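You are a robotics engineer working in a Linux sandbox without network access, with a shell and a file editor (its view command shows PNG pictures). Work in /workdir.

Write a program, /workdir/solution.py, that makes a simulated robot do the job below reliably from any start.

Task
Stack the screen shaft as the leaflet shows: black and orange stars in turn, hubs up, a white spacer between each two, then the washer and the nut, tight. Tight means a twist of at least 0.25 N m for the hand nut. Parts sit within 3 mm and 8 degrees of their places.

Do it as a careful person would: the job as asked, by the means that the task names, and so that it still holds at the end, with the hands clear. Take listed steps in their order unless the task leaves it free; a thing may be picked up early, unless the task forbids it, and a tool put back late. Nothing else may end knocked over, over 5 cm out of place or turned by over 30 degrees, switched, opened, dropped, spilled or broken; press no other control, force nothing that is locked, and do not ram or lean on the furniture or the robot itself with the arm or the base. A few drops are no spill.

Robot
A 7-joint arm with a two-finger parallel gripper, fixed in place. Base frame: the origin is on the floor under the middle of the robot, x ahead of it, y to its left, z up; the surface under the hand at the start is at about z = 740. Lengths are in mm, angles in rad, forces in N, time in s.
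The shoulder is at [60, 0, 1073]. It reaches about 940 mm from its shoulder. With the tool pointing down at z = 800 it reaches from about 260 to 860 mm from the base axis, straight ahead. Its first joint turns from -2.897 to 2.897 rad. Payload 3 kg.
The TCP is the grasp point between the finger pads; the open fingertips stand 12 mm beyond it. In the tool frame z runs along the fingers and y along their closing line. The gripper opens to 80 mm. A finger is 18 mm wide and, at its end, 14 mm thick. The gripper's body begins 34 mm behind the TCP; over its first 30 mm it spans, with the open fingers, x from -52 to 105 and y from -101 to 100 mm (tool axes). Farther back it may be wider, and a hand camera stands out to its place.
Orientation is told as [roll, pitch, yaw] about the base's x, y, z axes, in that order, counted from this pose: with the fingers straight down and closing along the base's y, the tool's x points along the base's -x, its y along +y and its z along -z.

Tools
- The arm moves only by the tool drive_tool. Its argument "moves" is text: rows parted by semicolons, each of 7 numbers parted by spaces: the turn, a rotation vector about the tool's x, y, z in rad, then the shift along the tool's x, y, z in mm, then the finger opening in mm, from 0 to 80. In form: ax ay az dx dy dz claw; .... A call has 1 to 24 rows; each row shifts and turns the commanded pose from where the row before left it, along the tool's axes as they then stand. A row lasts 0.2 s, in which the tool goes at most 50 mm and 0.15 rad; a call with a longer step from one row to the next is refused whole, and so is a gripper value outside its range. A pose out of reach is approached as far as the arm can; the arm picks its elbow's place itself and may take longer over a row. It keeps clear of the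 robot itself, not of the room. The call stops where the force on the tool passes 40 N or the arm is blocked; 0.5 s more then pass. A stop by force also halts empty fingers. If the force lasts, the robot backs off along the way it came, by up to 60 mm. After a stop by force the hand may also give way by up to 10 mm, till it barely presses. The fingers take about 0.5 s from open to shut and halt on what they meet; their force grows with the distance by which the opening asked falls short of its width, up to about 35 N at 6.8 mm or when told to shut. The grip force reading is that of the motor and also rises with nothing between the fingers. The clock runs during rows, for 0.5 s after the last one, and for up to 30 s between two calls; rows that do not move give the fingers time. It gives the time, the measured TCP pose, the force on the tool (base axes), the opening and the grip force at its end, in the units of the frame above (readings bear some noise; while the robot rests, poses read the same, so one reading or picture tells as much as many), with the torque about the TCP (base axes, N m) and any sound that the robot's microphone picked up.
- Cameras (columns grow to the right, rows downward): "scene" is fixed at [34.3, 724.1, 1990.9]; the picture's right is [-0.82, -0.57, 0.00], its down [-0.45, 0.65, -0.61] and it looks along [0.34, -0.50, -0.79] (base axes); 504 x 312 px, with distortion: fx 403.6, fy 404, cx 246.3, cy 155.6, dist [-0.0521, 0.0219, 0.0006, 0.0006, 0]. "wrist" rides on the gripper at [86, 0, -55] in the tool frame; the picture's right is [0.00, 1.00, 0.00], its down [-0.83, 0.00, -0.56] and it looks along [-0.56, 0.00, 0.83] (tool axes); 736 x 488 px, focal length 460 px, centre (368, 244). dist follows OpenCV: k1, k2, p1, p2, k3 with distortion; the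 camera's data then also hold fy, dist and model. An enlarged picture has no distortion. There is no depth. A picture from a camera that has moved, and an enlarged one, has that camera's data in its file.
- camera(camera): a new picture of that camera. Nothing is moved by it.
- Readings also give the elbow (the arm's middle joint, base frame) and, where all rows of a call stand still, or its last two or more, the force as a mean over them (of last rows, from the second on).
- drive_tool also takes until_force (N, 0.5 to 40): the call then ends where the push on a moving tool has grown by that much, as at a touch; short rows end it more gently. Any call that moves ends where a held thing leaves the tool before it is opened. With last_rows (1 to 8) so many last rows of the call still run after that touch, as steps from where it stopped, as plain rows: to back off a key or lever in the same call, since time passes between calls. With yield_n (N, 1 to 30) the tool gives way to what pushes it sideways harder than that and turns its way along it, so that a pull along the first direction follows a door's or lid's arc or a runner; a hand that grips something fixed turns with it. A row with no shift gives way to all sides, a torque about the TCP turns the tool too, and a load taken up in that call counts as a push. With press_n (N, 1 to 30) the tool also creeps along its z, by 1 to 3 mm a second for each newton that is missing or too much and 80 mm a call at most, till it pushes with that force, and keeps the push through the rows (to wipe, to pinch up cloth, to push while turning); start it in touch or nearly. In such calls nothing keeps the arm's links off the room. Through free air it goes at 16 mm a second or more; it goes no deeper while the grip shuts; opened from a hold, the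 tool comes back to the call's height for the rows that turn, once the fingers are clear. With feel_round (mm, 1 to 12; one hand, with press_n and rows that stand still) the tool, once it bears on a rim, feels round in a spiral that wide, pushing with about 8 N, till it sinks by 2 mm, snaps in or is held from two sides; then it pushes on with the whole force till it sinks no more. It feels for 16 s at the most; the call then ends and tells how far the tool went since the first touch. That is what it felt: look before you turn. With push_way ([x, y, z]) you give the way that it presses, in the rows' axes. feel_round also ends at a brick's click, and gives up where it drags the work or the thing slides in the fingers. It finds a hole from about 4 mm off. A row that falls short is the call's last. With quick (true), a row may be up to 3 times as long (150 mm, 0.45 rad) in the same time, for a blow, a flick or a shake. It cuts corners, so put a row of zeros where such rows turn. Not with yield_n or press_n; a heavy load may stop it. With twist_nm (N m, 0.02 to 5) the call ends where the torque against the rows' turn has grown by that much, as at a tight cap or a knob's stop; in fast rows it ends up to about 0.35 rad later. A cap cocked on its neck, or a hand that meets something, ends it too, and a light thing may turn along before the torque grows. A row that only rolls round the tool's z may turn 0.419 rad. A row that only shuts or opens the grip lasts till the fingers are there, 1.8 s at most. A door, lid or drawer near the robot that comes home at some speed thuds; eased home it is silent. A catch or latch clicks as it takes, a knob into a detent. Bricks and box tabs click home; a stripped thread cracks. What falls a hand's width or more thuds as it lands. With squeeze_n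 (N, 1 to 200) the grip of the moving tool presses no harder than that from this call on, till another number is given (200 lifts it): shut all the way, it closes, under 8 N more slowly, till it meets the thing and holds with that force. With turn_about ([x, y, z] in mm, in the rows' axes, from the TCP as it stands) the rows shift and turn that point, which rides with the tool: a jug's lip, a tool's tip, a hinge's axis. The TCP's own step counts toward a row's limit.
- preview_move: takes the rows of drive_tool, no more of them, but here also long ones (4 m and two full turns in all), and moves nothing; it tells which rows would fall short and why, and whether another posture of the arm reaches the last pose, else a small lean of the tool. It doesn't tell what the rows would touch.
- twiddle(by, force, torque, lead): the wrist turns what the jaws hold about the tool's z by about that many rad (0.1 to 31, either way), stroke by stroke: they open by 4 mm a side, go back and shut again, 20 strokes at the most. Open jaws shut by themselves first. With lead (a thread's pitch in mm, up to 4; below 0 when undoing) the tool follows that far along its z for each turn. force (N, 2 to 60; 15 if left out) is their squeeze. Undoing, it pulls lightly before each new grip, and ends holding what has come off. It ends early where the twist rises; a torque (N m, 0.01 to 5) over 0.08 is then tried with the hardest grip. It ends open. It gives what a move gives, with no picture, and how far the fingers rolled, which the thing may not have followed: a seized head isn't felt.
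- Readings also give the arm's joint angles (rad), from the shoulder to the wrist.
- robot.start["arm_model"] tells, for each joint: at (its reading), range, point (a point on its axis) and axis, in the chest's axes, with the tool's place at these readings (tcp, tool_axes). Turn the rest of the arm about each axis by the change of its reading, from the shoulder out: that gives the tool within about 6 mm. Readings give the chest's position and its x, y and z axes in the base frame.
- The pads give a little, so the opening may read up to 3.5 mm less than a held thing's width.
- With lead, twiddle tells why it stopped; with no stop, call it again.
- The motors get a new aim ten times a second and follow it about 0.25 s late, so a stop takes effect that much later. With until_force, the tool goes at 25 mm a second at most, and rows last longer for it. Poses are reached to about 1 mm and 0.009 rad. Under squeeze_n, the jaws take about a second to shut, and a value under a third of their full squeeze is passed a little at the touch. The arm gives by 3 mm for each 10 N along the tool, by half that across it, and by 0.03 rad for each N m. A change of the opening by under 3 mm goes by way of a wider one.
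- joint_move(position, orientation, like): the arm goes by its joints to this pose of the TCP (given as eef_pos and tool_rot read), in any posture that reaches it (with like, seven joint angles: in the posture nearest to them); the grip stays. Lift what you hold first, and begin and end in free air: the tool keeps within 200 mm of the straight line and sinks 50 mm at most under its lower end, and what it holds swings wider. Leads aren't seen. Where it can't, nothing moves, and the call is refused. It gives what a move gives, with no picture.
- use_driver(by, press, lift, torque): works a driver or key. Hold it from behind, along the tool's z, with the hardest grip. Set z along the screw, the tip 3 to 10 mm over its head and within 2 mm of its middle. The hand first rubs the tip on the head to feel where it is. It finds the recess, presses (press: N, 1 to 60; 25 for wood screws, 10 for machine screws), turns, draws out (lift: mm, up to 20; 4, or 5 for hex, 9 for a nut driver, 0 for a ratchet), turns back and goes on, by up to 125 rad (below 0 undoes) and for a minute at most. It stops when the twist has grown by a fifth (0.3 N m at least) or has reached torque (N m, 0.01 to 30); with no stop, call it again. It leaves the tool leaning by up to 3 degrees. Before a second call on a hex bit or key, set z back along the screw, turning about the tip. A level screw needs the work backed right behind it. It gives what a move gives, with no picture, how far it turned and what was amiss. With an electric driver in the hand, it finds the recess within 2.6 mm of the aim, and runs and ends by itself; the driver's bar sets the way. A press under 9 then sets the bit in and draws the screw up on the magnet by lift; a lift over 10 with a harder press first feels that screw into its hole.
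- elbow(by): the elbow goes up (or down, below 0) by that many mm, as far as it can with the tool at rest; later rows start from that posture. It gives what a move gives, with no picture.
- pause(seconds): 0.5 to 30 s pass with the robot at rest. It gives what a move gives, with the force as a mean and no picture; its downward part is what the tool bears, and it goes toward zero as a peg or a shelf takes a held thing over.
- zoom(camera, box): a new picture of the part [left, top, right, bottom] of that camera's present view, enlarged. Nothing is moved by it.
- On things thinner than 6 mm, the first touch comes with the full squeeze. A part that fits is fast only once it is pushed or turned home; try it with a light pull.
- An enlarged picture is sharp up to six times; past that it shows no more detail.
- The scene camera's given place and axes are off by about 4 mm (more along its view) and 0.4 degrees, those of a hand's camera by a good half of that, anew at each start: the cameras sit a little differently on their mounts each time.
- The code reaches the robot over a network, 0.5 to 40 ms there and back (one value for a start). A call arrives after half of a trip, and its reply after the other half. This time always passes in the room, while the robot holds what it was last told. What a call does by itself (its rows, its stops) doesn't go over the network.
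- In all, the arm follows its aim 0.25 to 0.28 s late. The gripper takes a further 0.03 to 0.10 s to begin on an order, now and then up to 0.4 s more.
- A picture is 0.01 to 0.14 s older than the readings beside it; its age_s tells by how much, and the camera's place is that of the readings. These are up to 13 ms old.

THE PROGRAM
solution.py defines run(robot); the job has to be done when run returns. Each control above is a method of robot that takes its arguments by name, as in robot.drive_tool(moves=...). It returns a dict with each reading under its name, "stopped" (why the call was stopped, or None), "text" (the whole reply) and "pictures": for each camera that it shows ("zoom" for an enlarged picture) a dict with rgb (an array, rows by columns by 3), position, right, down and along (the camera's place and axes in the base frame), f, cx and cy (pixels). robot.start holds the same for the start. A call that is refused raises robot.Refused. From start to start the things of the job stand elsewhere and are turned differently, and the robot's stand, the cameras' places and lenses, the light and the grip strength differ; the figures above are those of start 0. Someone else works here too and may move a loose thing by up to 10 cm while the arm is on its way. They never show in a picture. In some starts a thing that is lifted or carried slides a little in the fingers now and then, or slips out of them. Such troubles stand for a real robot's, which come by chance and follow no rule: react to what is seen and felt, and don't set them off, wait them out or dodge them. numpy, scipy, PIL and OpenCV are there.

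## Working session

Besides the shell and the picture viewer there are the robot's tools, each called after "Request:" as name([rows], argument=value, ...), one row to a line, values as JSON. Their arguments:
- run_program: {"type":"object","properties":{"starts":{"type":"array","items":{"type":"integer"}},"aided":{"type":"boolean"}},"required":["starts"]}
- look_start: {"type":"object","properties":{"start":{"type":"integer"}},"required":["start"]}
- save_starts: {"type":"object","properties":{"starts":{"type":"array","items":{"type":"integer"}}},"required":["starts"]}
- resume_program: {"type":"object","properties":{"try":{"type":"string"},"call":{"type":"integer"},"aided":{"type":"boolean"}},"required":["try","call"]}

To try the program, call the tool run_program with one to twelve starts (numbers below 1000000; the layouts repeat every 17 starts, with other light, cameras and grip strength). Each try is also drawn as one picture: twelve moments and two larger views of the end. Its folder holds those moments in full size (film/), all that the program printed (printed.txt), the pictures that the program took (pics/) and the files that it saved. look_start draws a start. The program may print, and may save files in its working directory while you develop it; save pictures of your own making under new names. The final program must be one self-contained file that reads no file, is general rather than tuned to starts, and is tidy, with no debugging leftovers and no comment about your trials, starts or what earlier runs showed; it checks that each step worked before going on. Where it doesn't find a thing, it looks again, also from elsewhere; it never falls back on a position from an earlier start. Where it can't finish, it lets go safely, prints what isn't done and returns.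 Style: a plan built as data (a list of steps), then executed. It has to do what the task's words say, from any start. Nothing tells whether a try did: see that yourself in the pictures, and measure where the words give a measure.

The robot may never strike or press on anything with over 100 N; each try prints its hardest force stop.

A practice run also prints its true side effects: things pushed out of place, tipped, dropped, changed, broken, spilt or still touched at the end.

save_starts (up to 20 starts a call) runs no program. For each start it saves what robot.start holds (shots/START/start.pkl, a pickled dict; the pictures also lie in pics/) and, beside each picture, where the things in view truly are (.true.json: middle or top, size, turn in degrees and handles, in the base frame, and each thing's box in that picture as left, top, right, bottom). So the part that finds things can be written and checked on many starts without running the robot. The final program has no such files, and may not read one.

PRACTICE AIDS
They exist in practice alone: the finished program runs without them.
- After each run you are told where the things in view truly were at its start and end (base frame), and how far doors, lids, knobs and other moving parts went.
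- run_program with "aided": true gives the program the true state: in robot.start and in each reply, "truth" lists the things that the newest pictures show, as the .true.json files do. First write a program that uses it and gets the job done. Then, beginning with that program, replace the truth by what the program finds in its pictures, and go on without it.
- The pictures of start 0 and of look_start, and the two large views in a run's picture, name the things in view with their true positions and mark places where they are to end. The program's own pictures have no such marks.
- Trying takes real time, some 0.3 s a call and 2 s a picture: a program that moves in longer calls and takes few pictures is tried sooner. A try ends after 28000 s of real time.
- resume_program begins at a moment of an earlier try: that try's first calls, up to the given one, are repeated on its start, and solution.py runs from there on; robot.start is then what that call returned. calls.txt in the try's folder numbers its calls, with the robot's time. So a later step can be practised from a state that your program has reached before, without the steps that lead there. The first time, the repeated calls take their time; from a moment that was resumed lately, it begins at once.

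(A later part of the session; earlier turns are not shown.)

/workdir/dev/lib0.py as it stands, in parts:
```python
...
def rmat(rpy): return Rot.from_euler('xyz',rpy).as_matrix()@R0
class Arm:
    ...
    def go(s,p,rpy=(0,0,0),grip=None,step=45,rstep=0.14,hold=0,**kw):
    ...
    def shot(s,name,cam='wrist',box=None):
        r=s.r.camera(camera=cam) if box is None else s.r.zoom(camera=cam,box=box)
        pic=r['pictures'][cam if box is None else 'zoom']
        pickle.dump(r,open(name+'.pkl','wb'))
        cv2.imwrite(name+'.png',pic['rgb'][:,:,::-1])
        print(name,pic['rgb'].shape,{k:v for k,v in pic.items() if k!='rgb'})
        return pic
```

View /workdir/runs/003_start0/film.png

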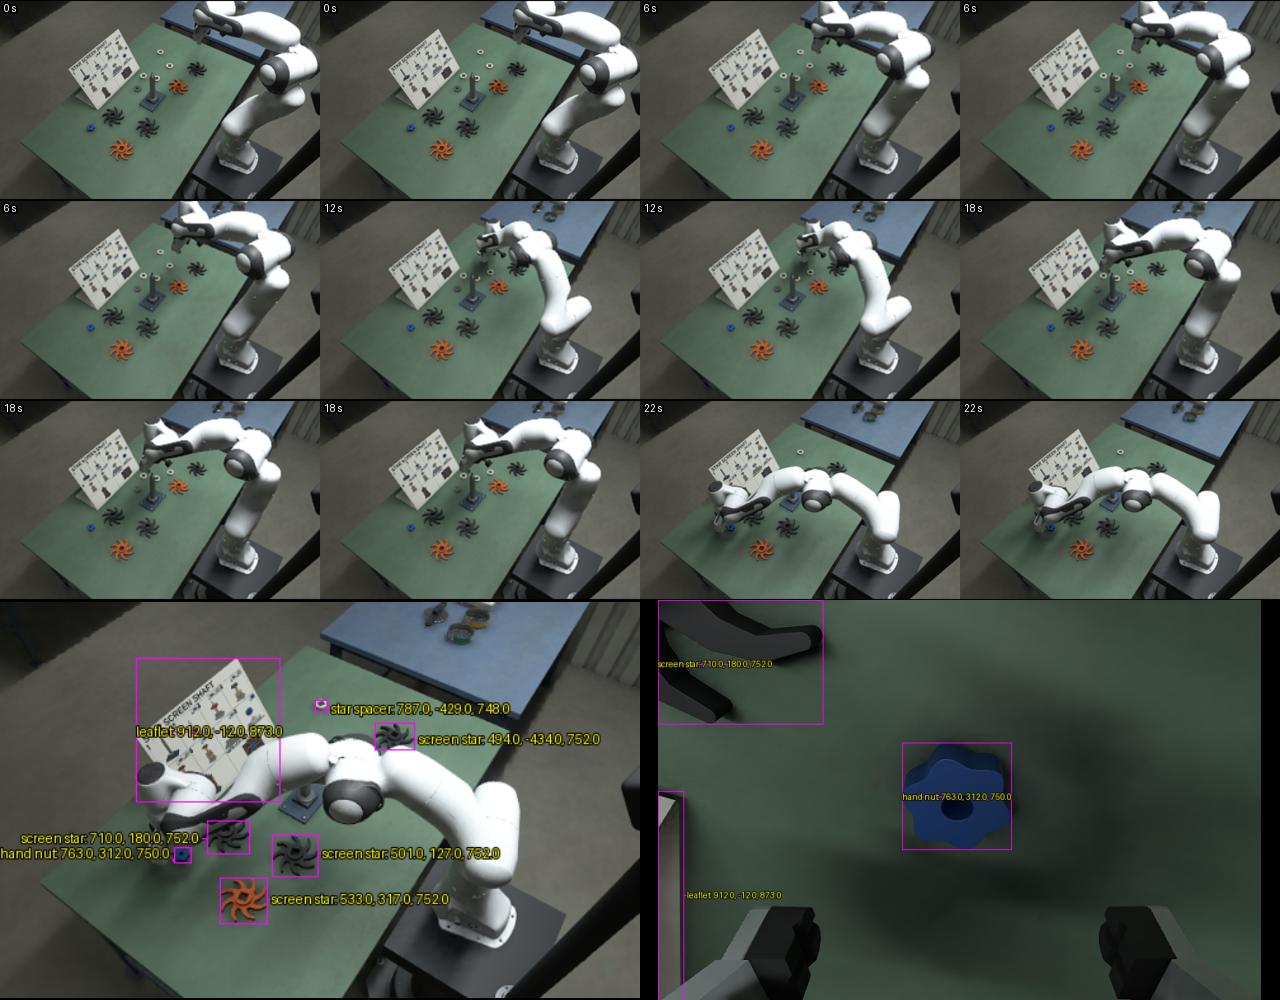

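```bash
cd /workdir/runs/003_start0; python3 -c "
import cv2,numpy as np
a=cv2.imread('leaf0.png')[::-1,::-1]; cv2.imwrite('../../dev/v1.png',cv2.resize(a,None,fx=2,fy=2,interpolation=cv2.INTER_CUBIC))
ims=[cv2.imread(n+'.png') for n in ['star_o','star_b','spacer','shaft0','shaft1','leaf1']]
cv2.imwrite('../../dev/v2.png',np.vstack([np.hstack(ims[i:i+2]) for i in (0,2,4)]))
"
```

```text
(no output)
```

View /workdir/dev/v1.png

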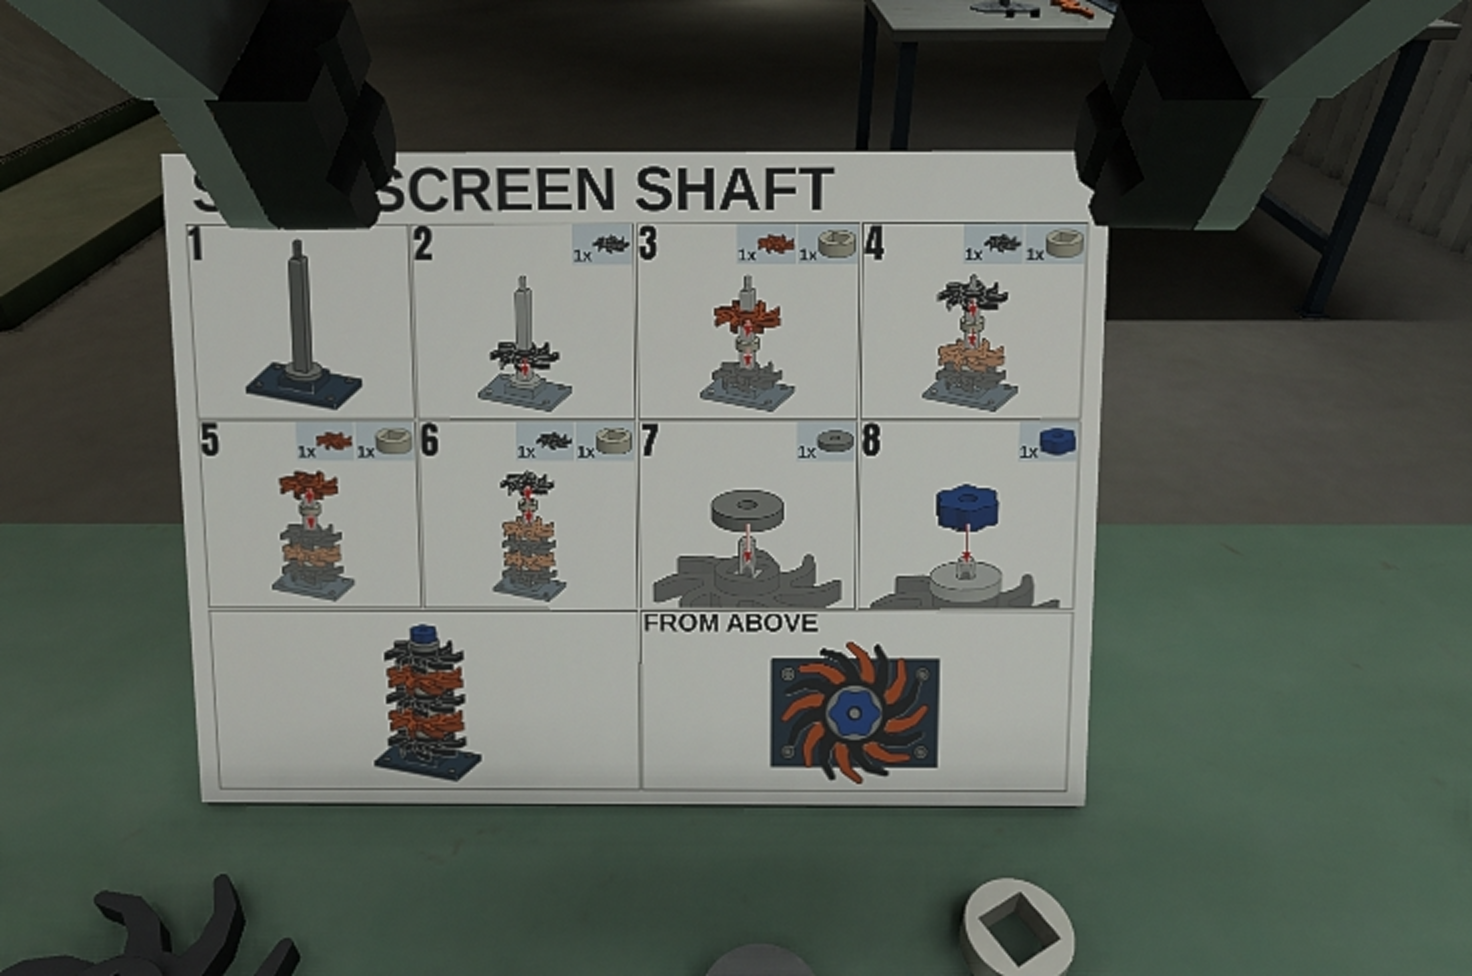

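View /workdir/dev/v2.png

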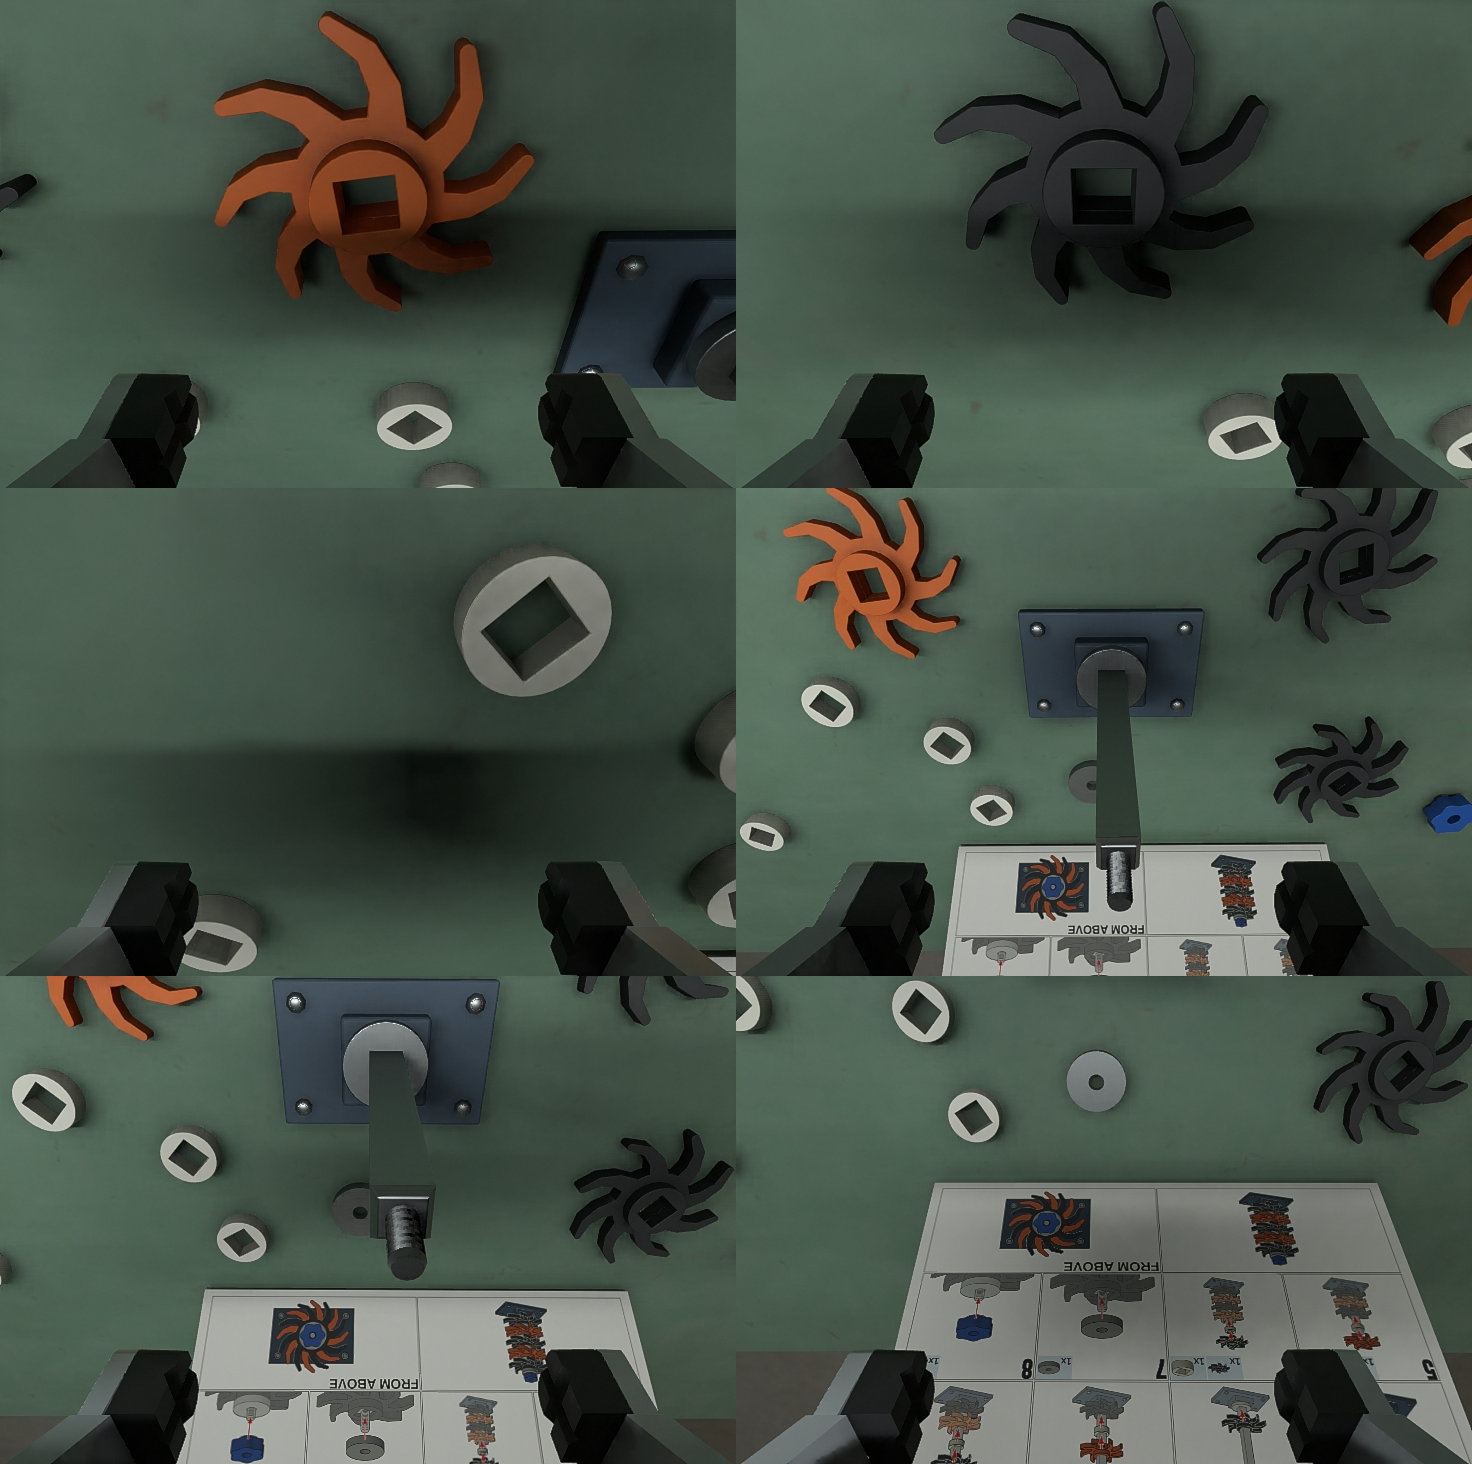

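```bash
cd /workdir; cat dev/lib0.py > solution.py; cat >> solution.py <<'E'
def row(a,r,n=1,**kw):
    a.last=a.r.drive_tool(moves='; '.join([' '.join(map(str,r))]*n),**kw)
    print(r,n,a.last['time'],a.last['eef_pos'],a.last['tool_rot'],a.last['wrist_force'],a.last['stopped'])
def look(a,name,t,dist,pitch,yaw,zoom=None):
    R=rmat((0,pitch,yaw)); al=R@np.array([-0.5623,0,0.8269])
    c=np.array(t)-al*dist
    p=c-R@np.array([86,0,-55.])
    a.go(p,(0,pitch,yaw),hold=2)
    a.shot(name)
    if zoom: a.shot(name+'z',box=[368-368/zoom,244-244/zoom,368+368/zoom,244+244/zoom])
def run(robot):
    a=Arm(robot)
    a.go([550,-60,1100])
    for i in range(3): row(a,[0,0,0,0,0,0,80])
    for i in range(5): row(a,[0,0,0,0.3,0,0,80])
    for i in range(5): row(a,[0,0,0,-0.3,0,0,80])
    for i in range(3): row(a,[0,0,0,0,0.5,0,80])
    for i in range(3): row(a,[0,0,0,0,0,1,80])
    for i in range(4): row(a,[0,0,0.003,0,0,0,80])
    for i in range(4): row(a,[0.003,0,0,0,0,0,80])
    for i in range(2):
        row(a,[0,0,0,0,40,0,80],3);row(a,[0,0,0,0,0,0,80],3);row(a,[0,0,0,0,-40,0,80],3);row(a,[0,0,0,0,0,0,80],3)
    for i in range(2):
        row(a,[0,0,0,0,0,10,80],3);row(a,[0,0,0,0,0,-10,80],3)
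    S=[588,-50,960]
    look(a,'sh_top',S,250,0.597,0,4)
    look(a,'sh_a',S,200,0,0,3)
    look(a,'sh_b',S,200,0,1.2,3)
    look(a,'sh_c',S,200,0,-1.2,3)
    look(a,'sh_side',[588,-50,870],330,-0.4,0,1.5)
    a.go([550,-60,1100])
    look(a,'so_top',[514,-230,764],350,0.597,0,2.8)
    look(a,'sb_top',[501,127,764],350,0.597,0,2.8)
    look(a,'sp_top',[667,-204,756],350,0.597,0,6)
    look(a,'wa_top',[721,-68,750],350,0.597,0,6)
    look(a,'nu_top',[763,312,760],350,0.597,0.39,6)
E
```

```text
(no output)
```

Request:
run_program(starts=[0], aided=true)

```text
start 0: the program ran to its end; ended at 60 s after 71 calls; force stops 0; side effects: none; picture: runs/004_start0/film.png
truly, at the start (base frame, mm): screen star middle [501.0, 127.0, 752.0], turned -73.0 degrees; star spacer middle [750.0, -174.0, 748.0], turned -60.0 degrees; screen star middle [514.0, -230.0, 752.0], turned -83.0 degrees; star spacer middle [667.0, -204.0, 748.0], turned -134.0 degrees; screen star middle [494.0, -434.0, 752.0], turned -90.0 degrees; star spacer middle [658.0, -349.0, 748.0], turned -57.0 degrees; screen star middle [533.0, 317.0, 752.0], turned -76.0 degrees; star spacer middle [787.0, -429.0, 748.0], turned -121.0 degrees; screen star middle [710.0, 180.0, 752.0], turned -40.0 degrees; end washer middle [721.0, -68.0, 745.0], turned -63.0 degrees; hand nut middle [763.0, 312.0, 750.0], turned -85.0 degrees
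truly, at the end (base frame, mm): screen star middle [501.0, 127.0, 752.0], turned -73.0 degrees; star spacer middle [750.0, -174.0, 748.0], turned -60.0 degrees; screen star middle [514.0, -230.0, 752.0], turned -83.0 degrees; star spacer middle [667.0, -204.0, 748.0], turned -134.0 degrees; screen star middle [494.0, -434.0, 752.0], turned -90.0 degrees; star spacer middle [658.0, -349.0, 748.0], turned -57.0 degrees; screen star middle [533.0, 317.0, 752.0], turned -76.0 degrees; screen star middle [710.0, 180.0, 752.0], turned -40.0 degrees; end washer middle [721.0, -68.0, 745.0], turned -63.0 degrees; hand nut middle [763.0, 312.0, 750.0], turned -85.0 degrees; leaflet middle [912.0, -12.0, 873.0], turned -90.0 degrees
'cy': 244.0, 'age_s': 0.051}
go [ 541.1  127.  1020.2] (0, 0.597, 0) -> [541.4, 127.3, 1018.3] [-0.002, 0.599, -0.003] None []
sb_top (488, 736, 3) {'position': array([ 501.8,  128. , 1111.9]), 'right': array([ 0.0021,  1.    , -0.    ]), 'down': array([ 1.    , -0.0021, -0.0027]), 'along': array([-0.0027, -0.    , -1.    ]), 'f': 459.7, 'cx': 368.0, 'cy': 244.0, 'age_s': 0.054}
sb_topz (488, 736, 3) {'position': array([ 501.9,  128.4, 1111.6]), 'right': array([ 0.0018,  1.    , -0.0026]), 'down': array([ 1.    , -0.0018, -0.0059]), 'along': array([-0.0059, -0.0026, -1.    ]), 'f': 1287.4, 'cx': 368.0, 'cy': 244.0, 'age_s': 0.047}
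go [ 707.1 -204.  1012.2] (0, 0.597, 0) -> [696.2, -186.2, 1011.5] [-0.002, 0.6, 0.0] None []
sp_top (488, 736, 3) {'position': array([ 656.7, -185.9, 1105.4]), 'right': array([-1.8e-03,  1.0e+00,  5.0e-04]), 'down': array([ 1.    ,  0.0019, -0.0045]), 'along': array([-4.5e-03,  5.0e-04, -1.0e+00]), 'f': 459.7, 'cx': 368.0, 'cy': 244.0, 'age_s': 0.023}
sp_topz (488, 736, 3) {'position': array([ 656.7, -185.8, 1105.4]), 'right': array([-1.8e-03,  1.0e+00,  5.0e-04]), 'down': array([ 1.    ,  0.0019, -0.0047]), 'along': array([-4.7e-03,  5.0e-04, -1.0e+00]), 'f': 2755.9, 'cx': 368.0, 'cy': 244.0, 'age_s': 0.049}
go [ 761.1  -68.  1006.2] (0, 0.597, 0) -> [697.6, -180.1, 1011.7] [-0.002, 0.6, 0.002] None []
wa_top (488, 736, 3) {'position': array([ 658. , -179.7, 1105.4]), 'right': array([-2.6e-03,  1.0e+00, -5.0e-04]), 'down': array([ 1.    ,  0.0026, -0.0034]), 'along': array([-3.4e-03, -5.0e-04, -1.0e+00]), 'f': 459.7, 'cx': 368.0, 'cy': 244.0, 'age_s': 0.047}
wa_topz (488, 736, 3) {'position': array([ 658.1, -179.6, 1105.4]), 'right': array([-2.7e-03,  1.0e+00, -4.0e-04]), 'down': array([ 1.    ,  0.0027, -0.0034]), 'along': array([-3.4e-03, -4.0e-04, -1.0e+00]), 'f': 2755.9, 'cx': 368.0, 'cy': 244.0, 'age_s': 0.027}
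go [ 800.1  327.3 1016.2] (0, 0.597, 0.39) -> [717.4, -74.9, 1011.4] [-0.002, 0.592, 0.085] None []
nu_top (488, 736, 3) {'position': array([ 677.3,  -78.1, 1104.6]), 'right': array([-8.670e-02,  9.963e-01,  8.000e-04]), 'down': array([0.9962, 0.0867, 0.0043]), 'along': array([ 0.0041,  0.0011, -1.    ]), 'f': 459.7, 'cx': 368.0, 'cy': 244.0, 'age_s': 0.024}
nu_topz (488, 736, 3) {'position': array([ 677.4,  -77.8, 1104.4]), 'right': array([-8.700e-02,  9.962e-01,  8.000e-04]), 'down': array([0.9962, 0.087 , 0.0037]), 'along': array([ 0.0035,  0.001 , -1.    ]), 'f': 2755.9, 'cx': 368.0, 'cy': 244.0, 'age_s': 0.05}
```

```bash
cd /workdir; grep -v "array" runs/004_start0/printed.txt | cut -c1-170; cd runs/004_start0; python3 -c "
import cv2,numpy as np
ims=[cv2.imread(n+'.png') for n in ['sh_topz','sh_az','sh_bz','sh_sidez','so_topz','sb_topz']]
cv2.imwrite('../../dev/v2.png',np.vstack([np.hstack(ims[i:i+2]) for i in (0,2,4)]))
"
```

```text
go [ 550  -60 1100] (0, 0, 0) -> [549.2, -58.4, 1099.9] [-0.003, 0.002, -0.002] None []
[0, 0, 0, 0, 0, 0, 80] 1 2.5 [548.8, -58.4, 1099.3] [0.0, 0.0, 0.0] [0.2, -0.5, 0.5] None
[0, 0, 0, 0, 0, 0, 80] 1 3.2 [548.7, -58.4, 1099.4] [0.0, 0.0, 0.0] [-0.1, -0.1, 0.4] None
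[0, 0, 0, 0, 0, 0, 80] 1 4.0 [548.7, -58.4, 1099.4] [0.0, 0.0, 0.0] [-0.1, -0.5, 0.3] None
[0, 0, 0, 0.3, 0, 0, 80] 1 4.7 [548.7, -58.4, 1099.4] [0.0, 0.0, 0.0] [-0.3, -0.3, -0.1] None
[0, 0, 0, 0.3, 0, 0, 80] 1 5.4 [549.1, -59.2, 1099.3] [0.0, 0.0, 0.0] [0.4, -1.0, 0.8] None
[0, 0, 0, 0.3, 0, 0, 80] 1 6.1 [549.3, -59.3, 1100.5] [0.0, 0.0, 0.0] [0.1, 0.0, 0.1] None
[0, 0, 0, 0.3, 0, 0, 80] 1 6.8 [549.3, -59.3, 1100.5] [0.0, 0.0, 0.0] [0.3, 0.0, 0.4] None
[0, 0, 0, 0.3, 0, 0, 80] 1 7.6 [548.4, -59.7, 1100.5] [0.0, 0.0, 0.0] [-0.1, -0.2, 0.2] None
[0, 0, 0, -0.3, 0, 0, 80] 1 8.3 [548.4, -59.7, 1100.5] [0.0, 0.0, 0.0] [0.1, -0.4, 0.5] None
[0, 0, 0, -0.3, 0, 0, 80] 1 9.0 [548.4, -59.7, 1100.5] [0.0, 0.0, 0.0] [1.0, 0.3, 0.4] None
[0, 0, 0, -0.3, 0, 0, 80] 1 9.7 [549.9, -60.0, 1100.4] [0.0, 0.0, 0.0] [0.0, 0.1, 0.2] None
[0, 0, 0, -0.3, 0, 0, 80] 1 10.4 [549.8, -60.0, 1100.4] [0.0, 0.0, 0.0] [0.0, 0.6, 0.7] None
[0, 0, 0, -0.3, 0, 0, 80] 1 11.2 [549.8, -60.0, 1100.4] [0.0, 0.0, 0.0] [0.9, 0.7, 0.2] None
[0, 0, 0, 0, 0.5, 0, 80] 1 11.9 [549.8, -60.0, 1100.4] [0.0, 0.0, 0.0] [-0.5, -0.6, 0.3] None
[0, 0, 0, 0, 0.5, 0, 80] 1 12.6 [549.8, -60.0, 1100.4] [0.0, 0.0, 0.0] [0.2, 0.2, 0.0] None
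[0, 0, 0, 0, 0.5, 0, 80] 1 13.3 [550.0, -58.5, 1100.5] [0.0, 0.0, 0.0] [0.6, -0.2, 0.0] None
[0, 0, 0, 0, 0, 1, 80] 1 14.1 [550.1, -58.6, 1099.4] [0.0, 0.0, 0.0] [-0.2, 0.2, 0.3] None
[0, 0, 0, 0, 0, 1, 80] 1 14.8 [550.0, -58.5, 1098.5] [0.0, 0.0, 0.0] [0.2, -0.3, 0.3] None
[0, 0, 0, 0, 0, 1, 80] 1 15.5 [549.1, -59.3, 1097.2] [0.0, 0.0, 0.0] [-0.1, -0.4, -0.2] None
[0, 0, 0.003, 0, 0, 0, 80] 1 16.2 [549.2, -59.2, 1097.4] [0.0, 0.0, 0.0] [-1.1, 0.1, 0.4] None
[0, 0, 0.003, 0, 0, 0, 80] 1 17.0 [549.2, -59.2, 1097.3] [0.0, 0.0, -0.009] [0.3, 0.2, -0.3] None
[0, 0, 0.003, 0, 0, 0, 80] 1 17.7 [549.2, -59.2, 1097.3] [0.0, 0.0, -0.009] [0.3, 0.1, 0.1] None
[0, 0, 0.003, 0, 0, 0, 80] 1 18.4 [549.2, -59.2, 1097.3] [0.0, 0.0, -0.009] [0.7, -0.6, 0.6] None
[0.003, 0, 0, 0, 0, 0, 80] 1 19.1 [549.2, -59.2, 1097.3] [0.0, 0.0, -0.009] [-0.3, -0.5, -1.1] None
[0.003, 0, 0, 0, 0, 0, 80] 1 19.8 [549.2, -59.2, 1097.3] [0.0, 0.0, -0.009] [0.9, 0.1, -0.3] None
[0.003, 0, 0, 0, 0, 0, 80] 1 20.6 [549.2, -59.1, 1097.4] [-0.012, 0.002, -0.009] [-0.3, 0.9, -0.1] None
[0.003, 0, 0, 0, 0, 0, 80] 1 21.3 [549.2, -59.1, 1097.3] [-0.012, 0.002, -0.009] [-0.6, -0.8, -0.1] None
[0, 0, 0, 0, 40, 0, 80] 3 22.4 [552.0, 61.5, 1096.4] [-0.016, 0.002, -0.011] [0.3, 0.3, -0.3] None
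[0, 0, 0, 0, 0, 0, 80] 3 23.5 [552.1, 61.5, 1096.4] [-0.012, 0.002, -0.009] [0.2, -0.4, -0.1] None
[0, 0, 0, 0, -40, 0, 80] 3 24.6 [550.7, -58.2, 1097.7] [-0.009, 0.002, -0.007] [0.5, 0.5, 0.7] None
[0, 0, 0, 0, 0, 0, 80] 3 25.8 [550.6, -58.1, 1097.6] [-0.012, 0.002, -0.009] [0.3, -0.4, -0.4] None
[0, 0, 0, 0, 40, 0, 80] 3 26.9 [551.6, 61.2, 1097.3] [-0.016, 0.002, -0.01] [0.2, 0.4, 1.3] None
[0, 0, 0, 0, 0, 0, 80] 3 28.0 [551.6, 60.7, 1096.9] [-0.012, 0.002, -0.009] [0.1, -0.1, 0.8] None
[0, 0, 0, 0, -40, 0, 80] 3 29.1 [550.9, -57.9, 1097.1] [-0.009, 0.002, -0.007] [0.0, 0.4, -0.4] None
[0, 0, 0, 0, 0, 0, 80] 3 30.3 [550.9, -57.5, 1096.9] [-0.012, 0.002, -0.009] [0.2, 0.8, 0.0] None
[0, 0, 0, 0, 0, 10, 80] 3 31.4 [549.9, -58.2, 1067.1] [-0.012, 0.003, -0.009] [-0.1, -0.1, 0.3] None
[0, 0, 0, 0, 0, -10, 80] 3 32.5 [549.4, -58.6, 1097.0] [-0.012, 0.002, -0.009] [0.7, -0.4, -0.2] None
[0, 0, 0, 0, 0, 10, 80] 3 33.6 [549.6, -59.2, 1067.6] [-0.012, 0.003, -0.009] [-0.3, 0.2, -0.2] None
[0, 0, 0, 0, 0, -10, 80] 3 34.8 [549.7, -58.1, 1097.2] [-0.012, 0.002, -0.009] [0.8, -0.2, 0.2] None
go [ 628.2  -50.  1116.2] (0, 0.597, 0) -> [628.0, -50.9, 1117.1] [0.002, 0.594, -0.004] None []
go [ 561.5  -50.  1070.4] (0, 0, 0) -> [561.6, -50.7, 1068.3] [-0.003, 0.002, 0.0] None []
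go [ 578.4  -74.7 1070.4] (0, 0, 1.2) -> [579.6, -73.8, 1070.9] [0.0, 0.002, 1.206] None []
go [ 578.4  -25.3 1070.4] (0, 0, -1.2) -> [578.3, -25.2, 1071.3] [-0.002, -0.002, -1.204] None []
go [ 411.5  -50.  1031.9] (0, -0.4, 0) -> [411.2, -50.5, 1031.6] [0.007, -0.402, -0.002] None []
go [ 550  -60 1100] (0, 0, 0) -> [550.4, -58.2, 1098.7] [-0.004, 0.005, 0.0] None []
go [ 554.1 -230.  1020.2] (0, 0.597, 0) -> [555.0, -232.1, 1021.7] [0.007, 0.588, 0.004] None []
go [ 541.1  127.  1020.2] (0, 0.597, 0) -> [541.4, 127.3, 1018.3] [-0.002, 0.599, -0.003] None []
go [ 707.1 -204.  1012.2] (0, 0.597, 0) -> [696.2, -186.2, 1011.5] [-0.002, 0.6, 0.0] None []
go [ 761.1  -68.  1006.2] (0, 0.597, 0) -> [697.6, -180.1, 1011.7] [-0.002, 0.6, 0.002] None []
go [ 800.1  327.3 1016.2] (0, 0.597, 0.39) -> [717.4, -74.9, 1011.4] [-0.002, 0.592, 0.085] None []
```

View /workdir/dev/v2.png

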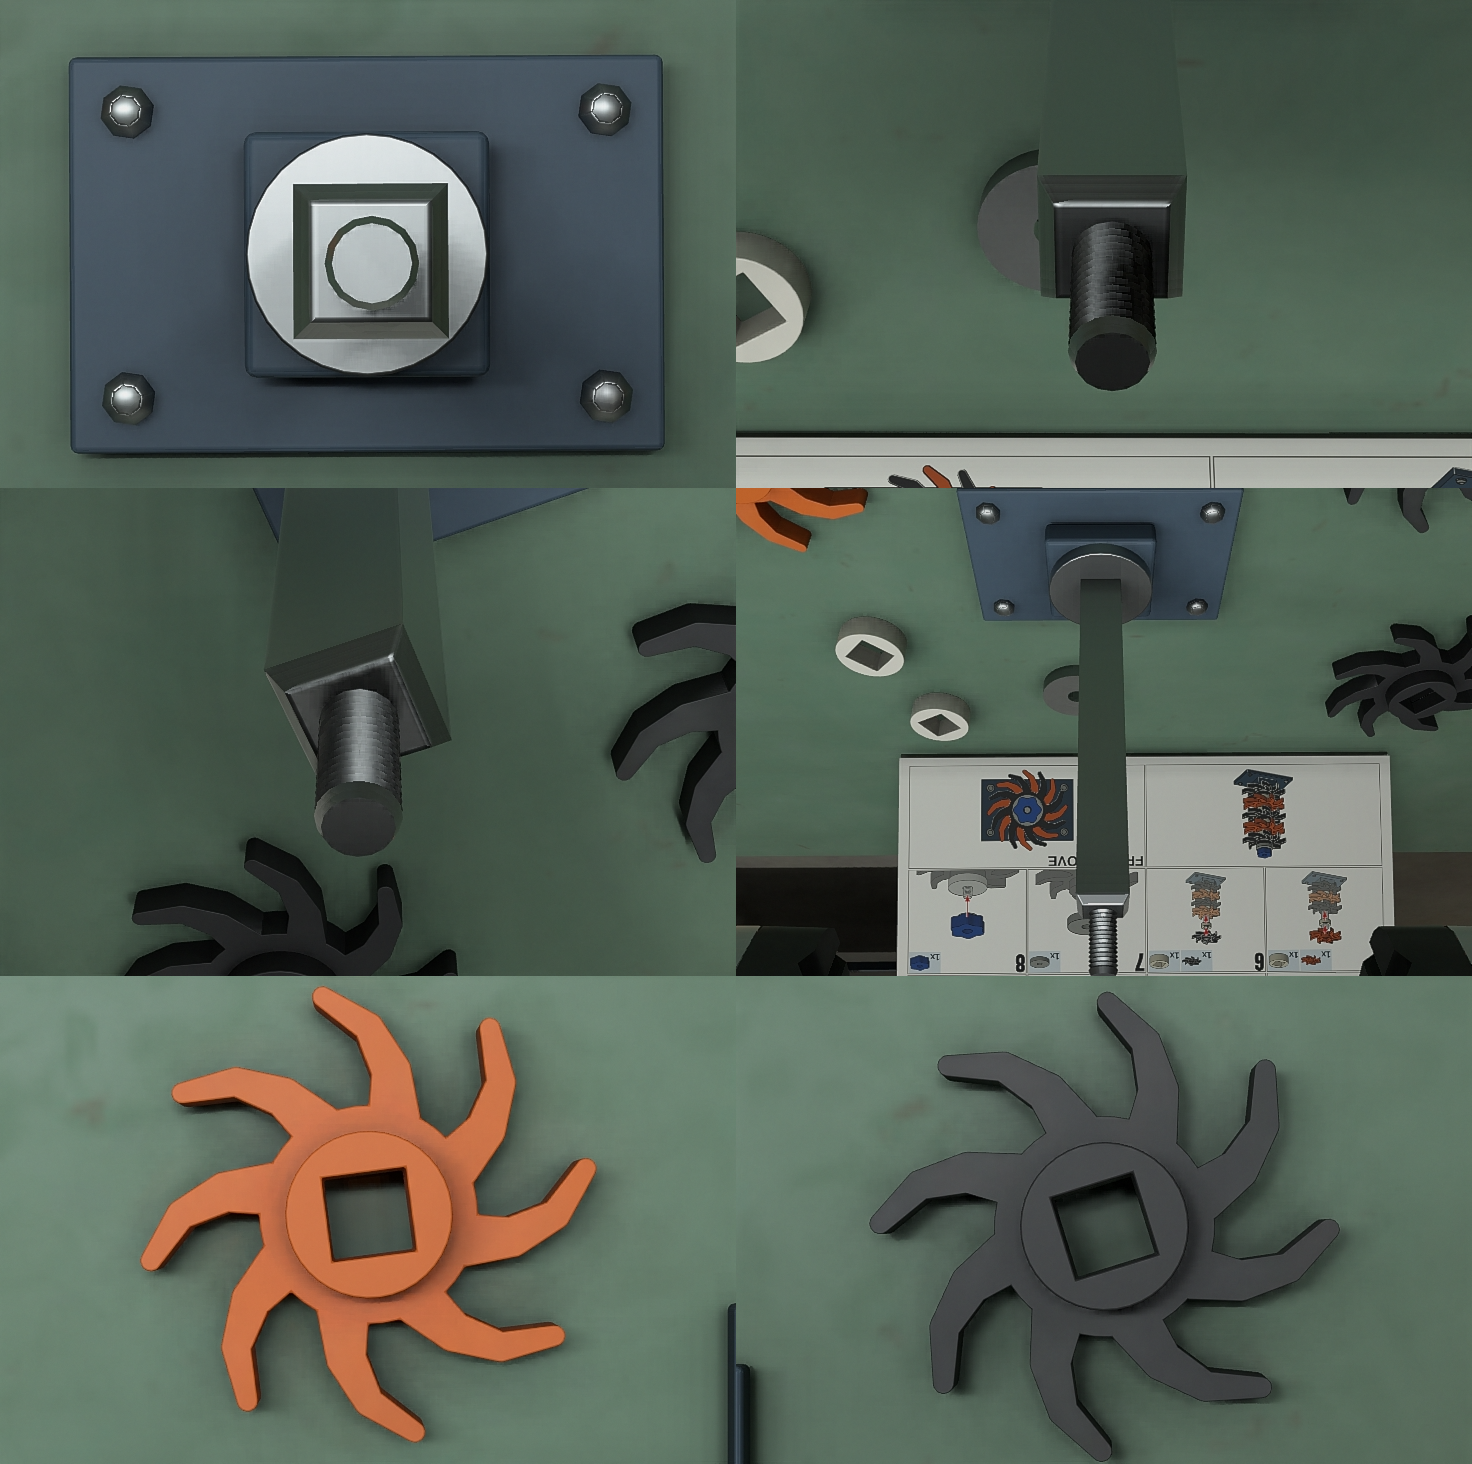

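```bash
cd /workdir; cat > dev/geo.py <<'E'
import pickle,numpy as np,cv2
def load(f):
    r=pickle.load(open(f,'rb')); return list(r['pictures'].values())[0]
def ray(p,u,v):
    d=p['along']+p['right']*(u-p['cx'])/p['f']+p['down']*(v-p['cy'])/p['f']; return d/np.linalg.norm(d)
def tri(obs):
    A=np.zeros((3,3));b=np.zeros(3)
    for p,u,v in obs:
        d=ray(p,u,v);M=np.eye(3)-np.outer(d,d);A+=M;b+=M@p['position']
    X=np.linalg.solve(A,b)
    return np.round(X,1),[round(float(np.linalg.norm(np.cross(X-p['position'],ray(p,u,v)))),2) for p,u,v in obs]
def onz(p,u,v,z):
    d=ray(p,u,v); return np.round(p['position']+d*(z-p['position'][2])/d[2],1)
if __name__=='__main__':
    D='runs/004_start0/'
    t,a,b,s=[load(D+n+'.pkl') for n in ['sh_topz','sh_az','sh_bz','sh_sidez']]
    print('stud top',tri([(t,372,263),(a,376,361),(b,358,337)]))
    print('sq corner -x-y',tri([(t,293,184),(a,302,176),(b,401,136),(s,340,407)]))
    print('sq corner -x+y',tri([(t,448,183),(a,451,176),(b,451,252),(s,394,407)]))
    print('top corner',tri([(t,312,201),(a,319,203),(b,393,167),(s,347,415)]))
    print('top corner',tri([(t,432,200),(a,436,203),(s,388,415)]))
    print('foot',onz(s,344,91,770),onz(s,385,91,770),onz(s,344,91,775))
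    print('bolt',tri([(t,126,111),(s,251,25)]),tri([(t,604,108),(s,477,24)]),tri([(t,127,398),(s,267,119)]))
    print('plate',tri([(t,71,452),(s,248,131)]),tri([(t,664,448),(s,481,130)]))
    print('collar',tri([(t,367,254),(s,364,103)]))
    for z in (745,748): print([onz(t,*q,z) for q in [(69,58),(662,55),(665,448),(71,453)]])
    print([onz(t,*q,770) for q in [(248,254),(486,254),(367,135),(367,373)]])
E
python3 dev/geo.py; cd runs/004_start0;  python3 -c "
import cv2,numpy as np
ims=[cv2.imread(n+'.png') for n in ['sh_top','sh_a','sh_cz','sp_topz']]
cv2.imwrite('../../dev/v2.png',np.vstack([np.hstack(ims[i:i+2]) for i in (0,2)]))
"
```

```text
stud top (array([590.7, -49.5, 982.5]), [0.25, 0.07, 0.26])
sq corner -x-y (array([580. , -60.3, 953.3]), [0.22, 0.12, 0.3, 0.32])
sq corner -x+y (array([579.9, -38.7, 953.5]), [0.28, 0.04, 0.32, 0.2])
top corner (array([582.5, -57.6, 956. ]), [0.18, 0.33, 0.52, 0.42])
top corner (array([582.7, -41.1, 955.9]), [0.13, 0.29, 0.26])
foot [586.3 -61.1 770. ] [586.5 -38.4 770. ] [581.4 -60.9 775. ]
bolt (array([ 555.9, -109.6,  751.8]), [0.25, 0.25]) (array([555.7,  10. , 752.1]), [0.27, 0.27]) (array([ 627.4, -109.7,  752.1]), [0.31, 0.31])
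plate (array([ 641.1, -123.9,  749.5]), [0.07, 0.07]) (array([640.8,  24.5, 750. ]), [0.13, 0.13])
collar (array([591.6, -49.8, 774. ]), [0.26, 0.26])
[array([ 542. , -124.6,  745. ]), array([541.9,  25.4, 745. ]), array([641.3,  25.7, 745. ]), array([ 641.9, -124.6,  745. ])]
[array([ 542.3, -124.1,  748. ]), array([542.2,  24.9, 748. ]), array([641. ,  25.2, 748. ]), array([ 641.5, -124.1,  748. ])]
[array([591.5, -78. , 770. ]), array([591.8, -21.1, 770. ]), array([563.2, -49.4, 770. ]), array([620.1, -49.7, 770. ])]
```

View /workdir/dev/v2.png

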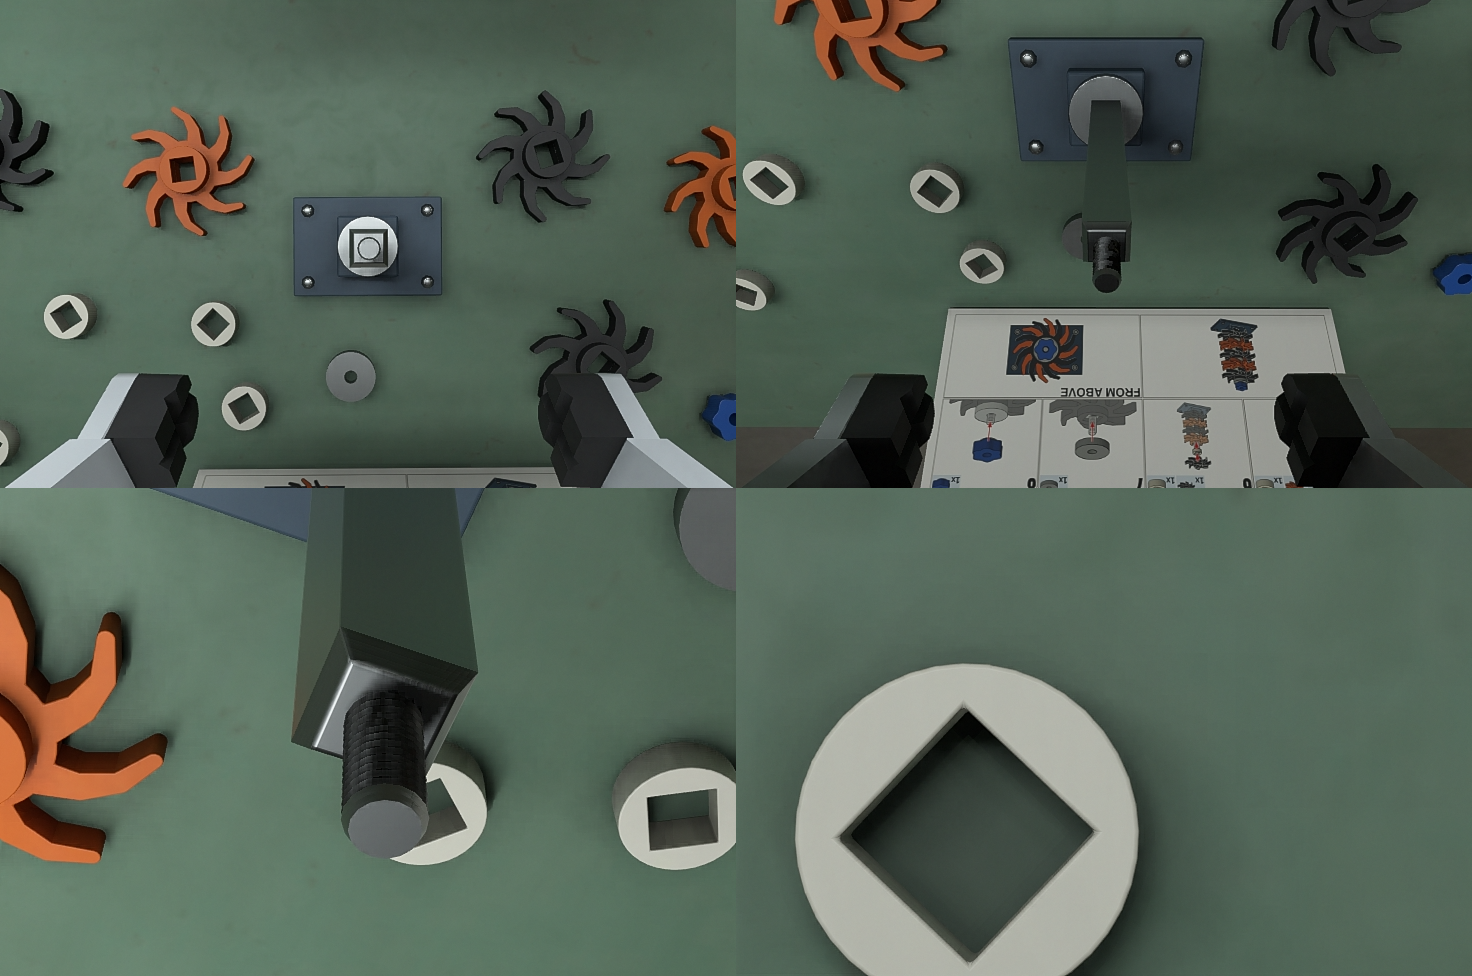

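```bash
cd /workdir; cat > dev/lib1.py <<'E'
import numpy as np, pickle, cv2
from scipy.spatial.transform import Rotation as Rot
R0=np.diag([-1.,1,-1])
def rmat(rpy): return Rot.from_euler('xyz',rpy).as_matrix()@R0
class Arm:
    def __init__(s,robot):
        s.r=robot; s.last=robot.start; s.grip=80; s.cp=s.p; s.cR=s.R
    @property
    def p(s): return np.array(s.last['eef_pos'],float)
    @property
    def R(s): return rmat(s.last['tool_rot'])
    def rep(s,tag):
        l=s.last
        extra=[x for x in l['text'].split('\n') if not x.startswith(('time','eef_pos','tool_rot','wrist_force','ft_torque','grip_','joint','elbow','chest'))]
        print(tag,'t',l['time'],l['eef_pos'],l['tool_rot'],'F',l['wrist_force'],'T',l['ft_torque'],'w',l['grip_width'],l['grip_force'],l['stopped'],extra)
    def go(s,p,rpy=(0,0,0),grip=None,step=45,rstep=0.14,hold=0,**kw):
        if grip is not None: s.grip=grip
        p0,Ra=s.cp,s.cR; Rb=rmat(rpy); d=np.array(p,float)-p0
        w=Rot.from_matrix(Ra.T@Rb).as_rotvec()
        n=max(1,int(np.ceil(max(np.linalg.norm(d)/step,np.linalg.norm(w)/rstep))))
        rows=[]
        for i in range(n):
            Ri=Ra@Rot.from_rotvec(w*i/n).as_matrix()
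            rows.append(list(w/n)+list(Ri.T@d/n)+[s.grip])
        rows+= [[0]*6+[s.grip]]*hold
        s.cp,s.cR=np.array(p,float),Rb
        for k in range(0,len(rows),24):
            s.last=s.r.drive_tool(moves='; '.join(' '.join('%.5f'%v for v in r) for r in rows[k:k+24]),**kw)
            if s.last['stopped']:
                s.cp,s.cR=s.p,s.R; break
        s.rep('go %s %s'%(np.round(p,1),np.round(rpy,3)))
        return s.last
    def rows(s,txt,**kw):
        s.last=s.r.drive_tool(moves=txt,**kw); s.rep('rows')
    def jaw(s,w,n=1,**kw):
        s.grip=w; s.last=s.r.drive_tool(moves='; '.join(['0 0 0 0 0 0 %g'%w]*n),**kw); s.rep('jaw %g'%w)
    def shot(s,name,cam='wrist',box=None):
        r=s.r.camera(camera=cam) if box is None else s.r.zoom(camera=cam,box=box)
        pic=r['pictures'][cam if box is None else 'zoom']
        pickle.dump(r,open(name+'.pkl','wb'))
        cv2.imwrite(name+'.png',pic['rgb'][:,:,::-1])
        s.truth=r.get('truth')
        return pic
E
cat dev/lib1.py > solution.py; cat >> solution.py <<'E'
def run(robot):
    a=Arm(robot)
    print(robot.start['truth'])
    S=np.array([591.3,-49.7])
    def cycle(name,x,y,yaw,zg):
        yaw=np.radians((yaw+45)%90-45)
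        a.go([x,y,1050],(0,0,yaw),grip=70)
        a.go([x,y,820],(0,0,yaw),hold=1); a.shot(name+'_above')
        a.go([x,y,zg+10],(0,0,yaw),step=20)
        a.go([x,y,zg],(0,0,yaw),step=4,until_force=5,hold=1); a.shot(name+'_at')
        a.jaw(0,2)
        a.shot(name+'_gripped')
        a.go([x,y,zg+40],(0,0,yaw),step=15)
        a.shot(name+'_lift')
        a.go([x,y,1030],(0,0,yaw))
        a.go([*S,1030],hold=2); a.shot(name+'_over')
        a.go([*S,990],hold=2,step=10,until_force=8); a.shot(name+'_stud')
        a.go([*S,955],step=3,until_force=8); a.shot(name+'_in')
        a.jaw(60,3); a.shot(name+'_rel')
        a.go([*S,1050]); a.shot(name+'_done')
    cycle('b1',501,127,-73,766)
    cycle('s1',667,-204,-134,755)
E
```

```text
(no output)
```

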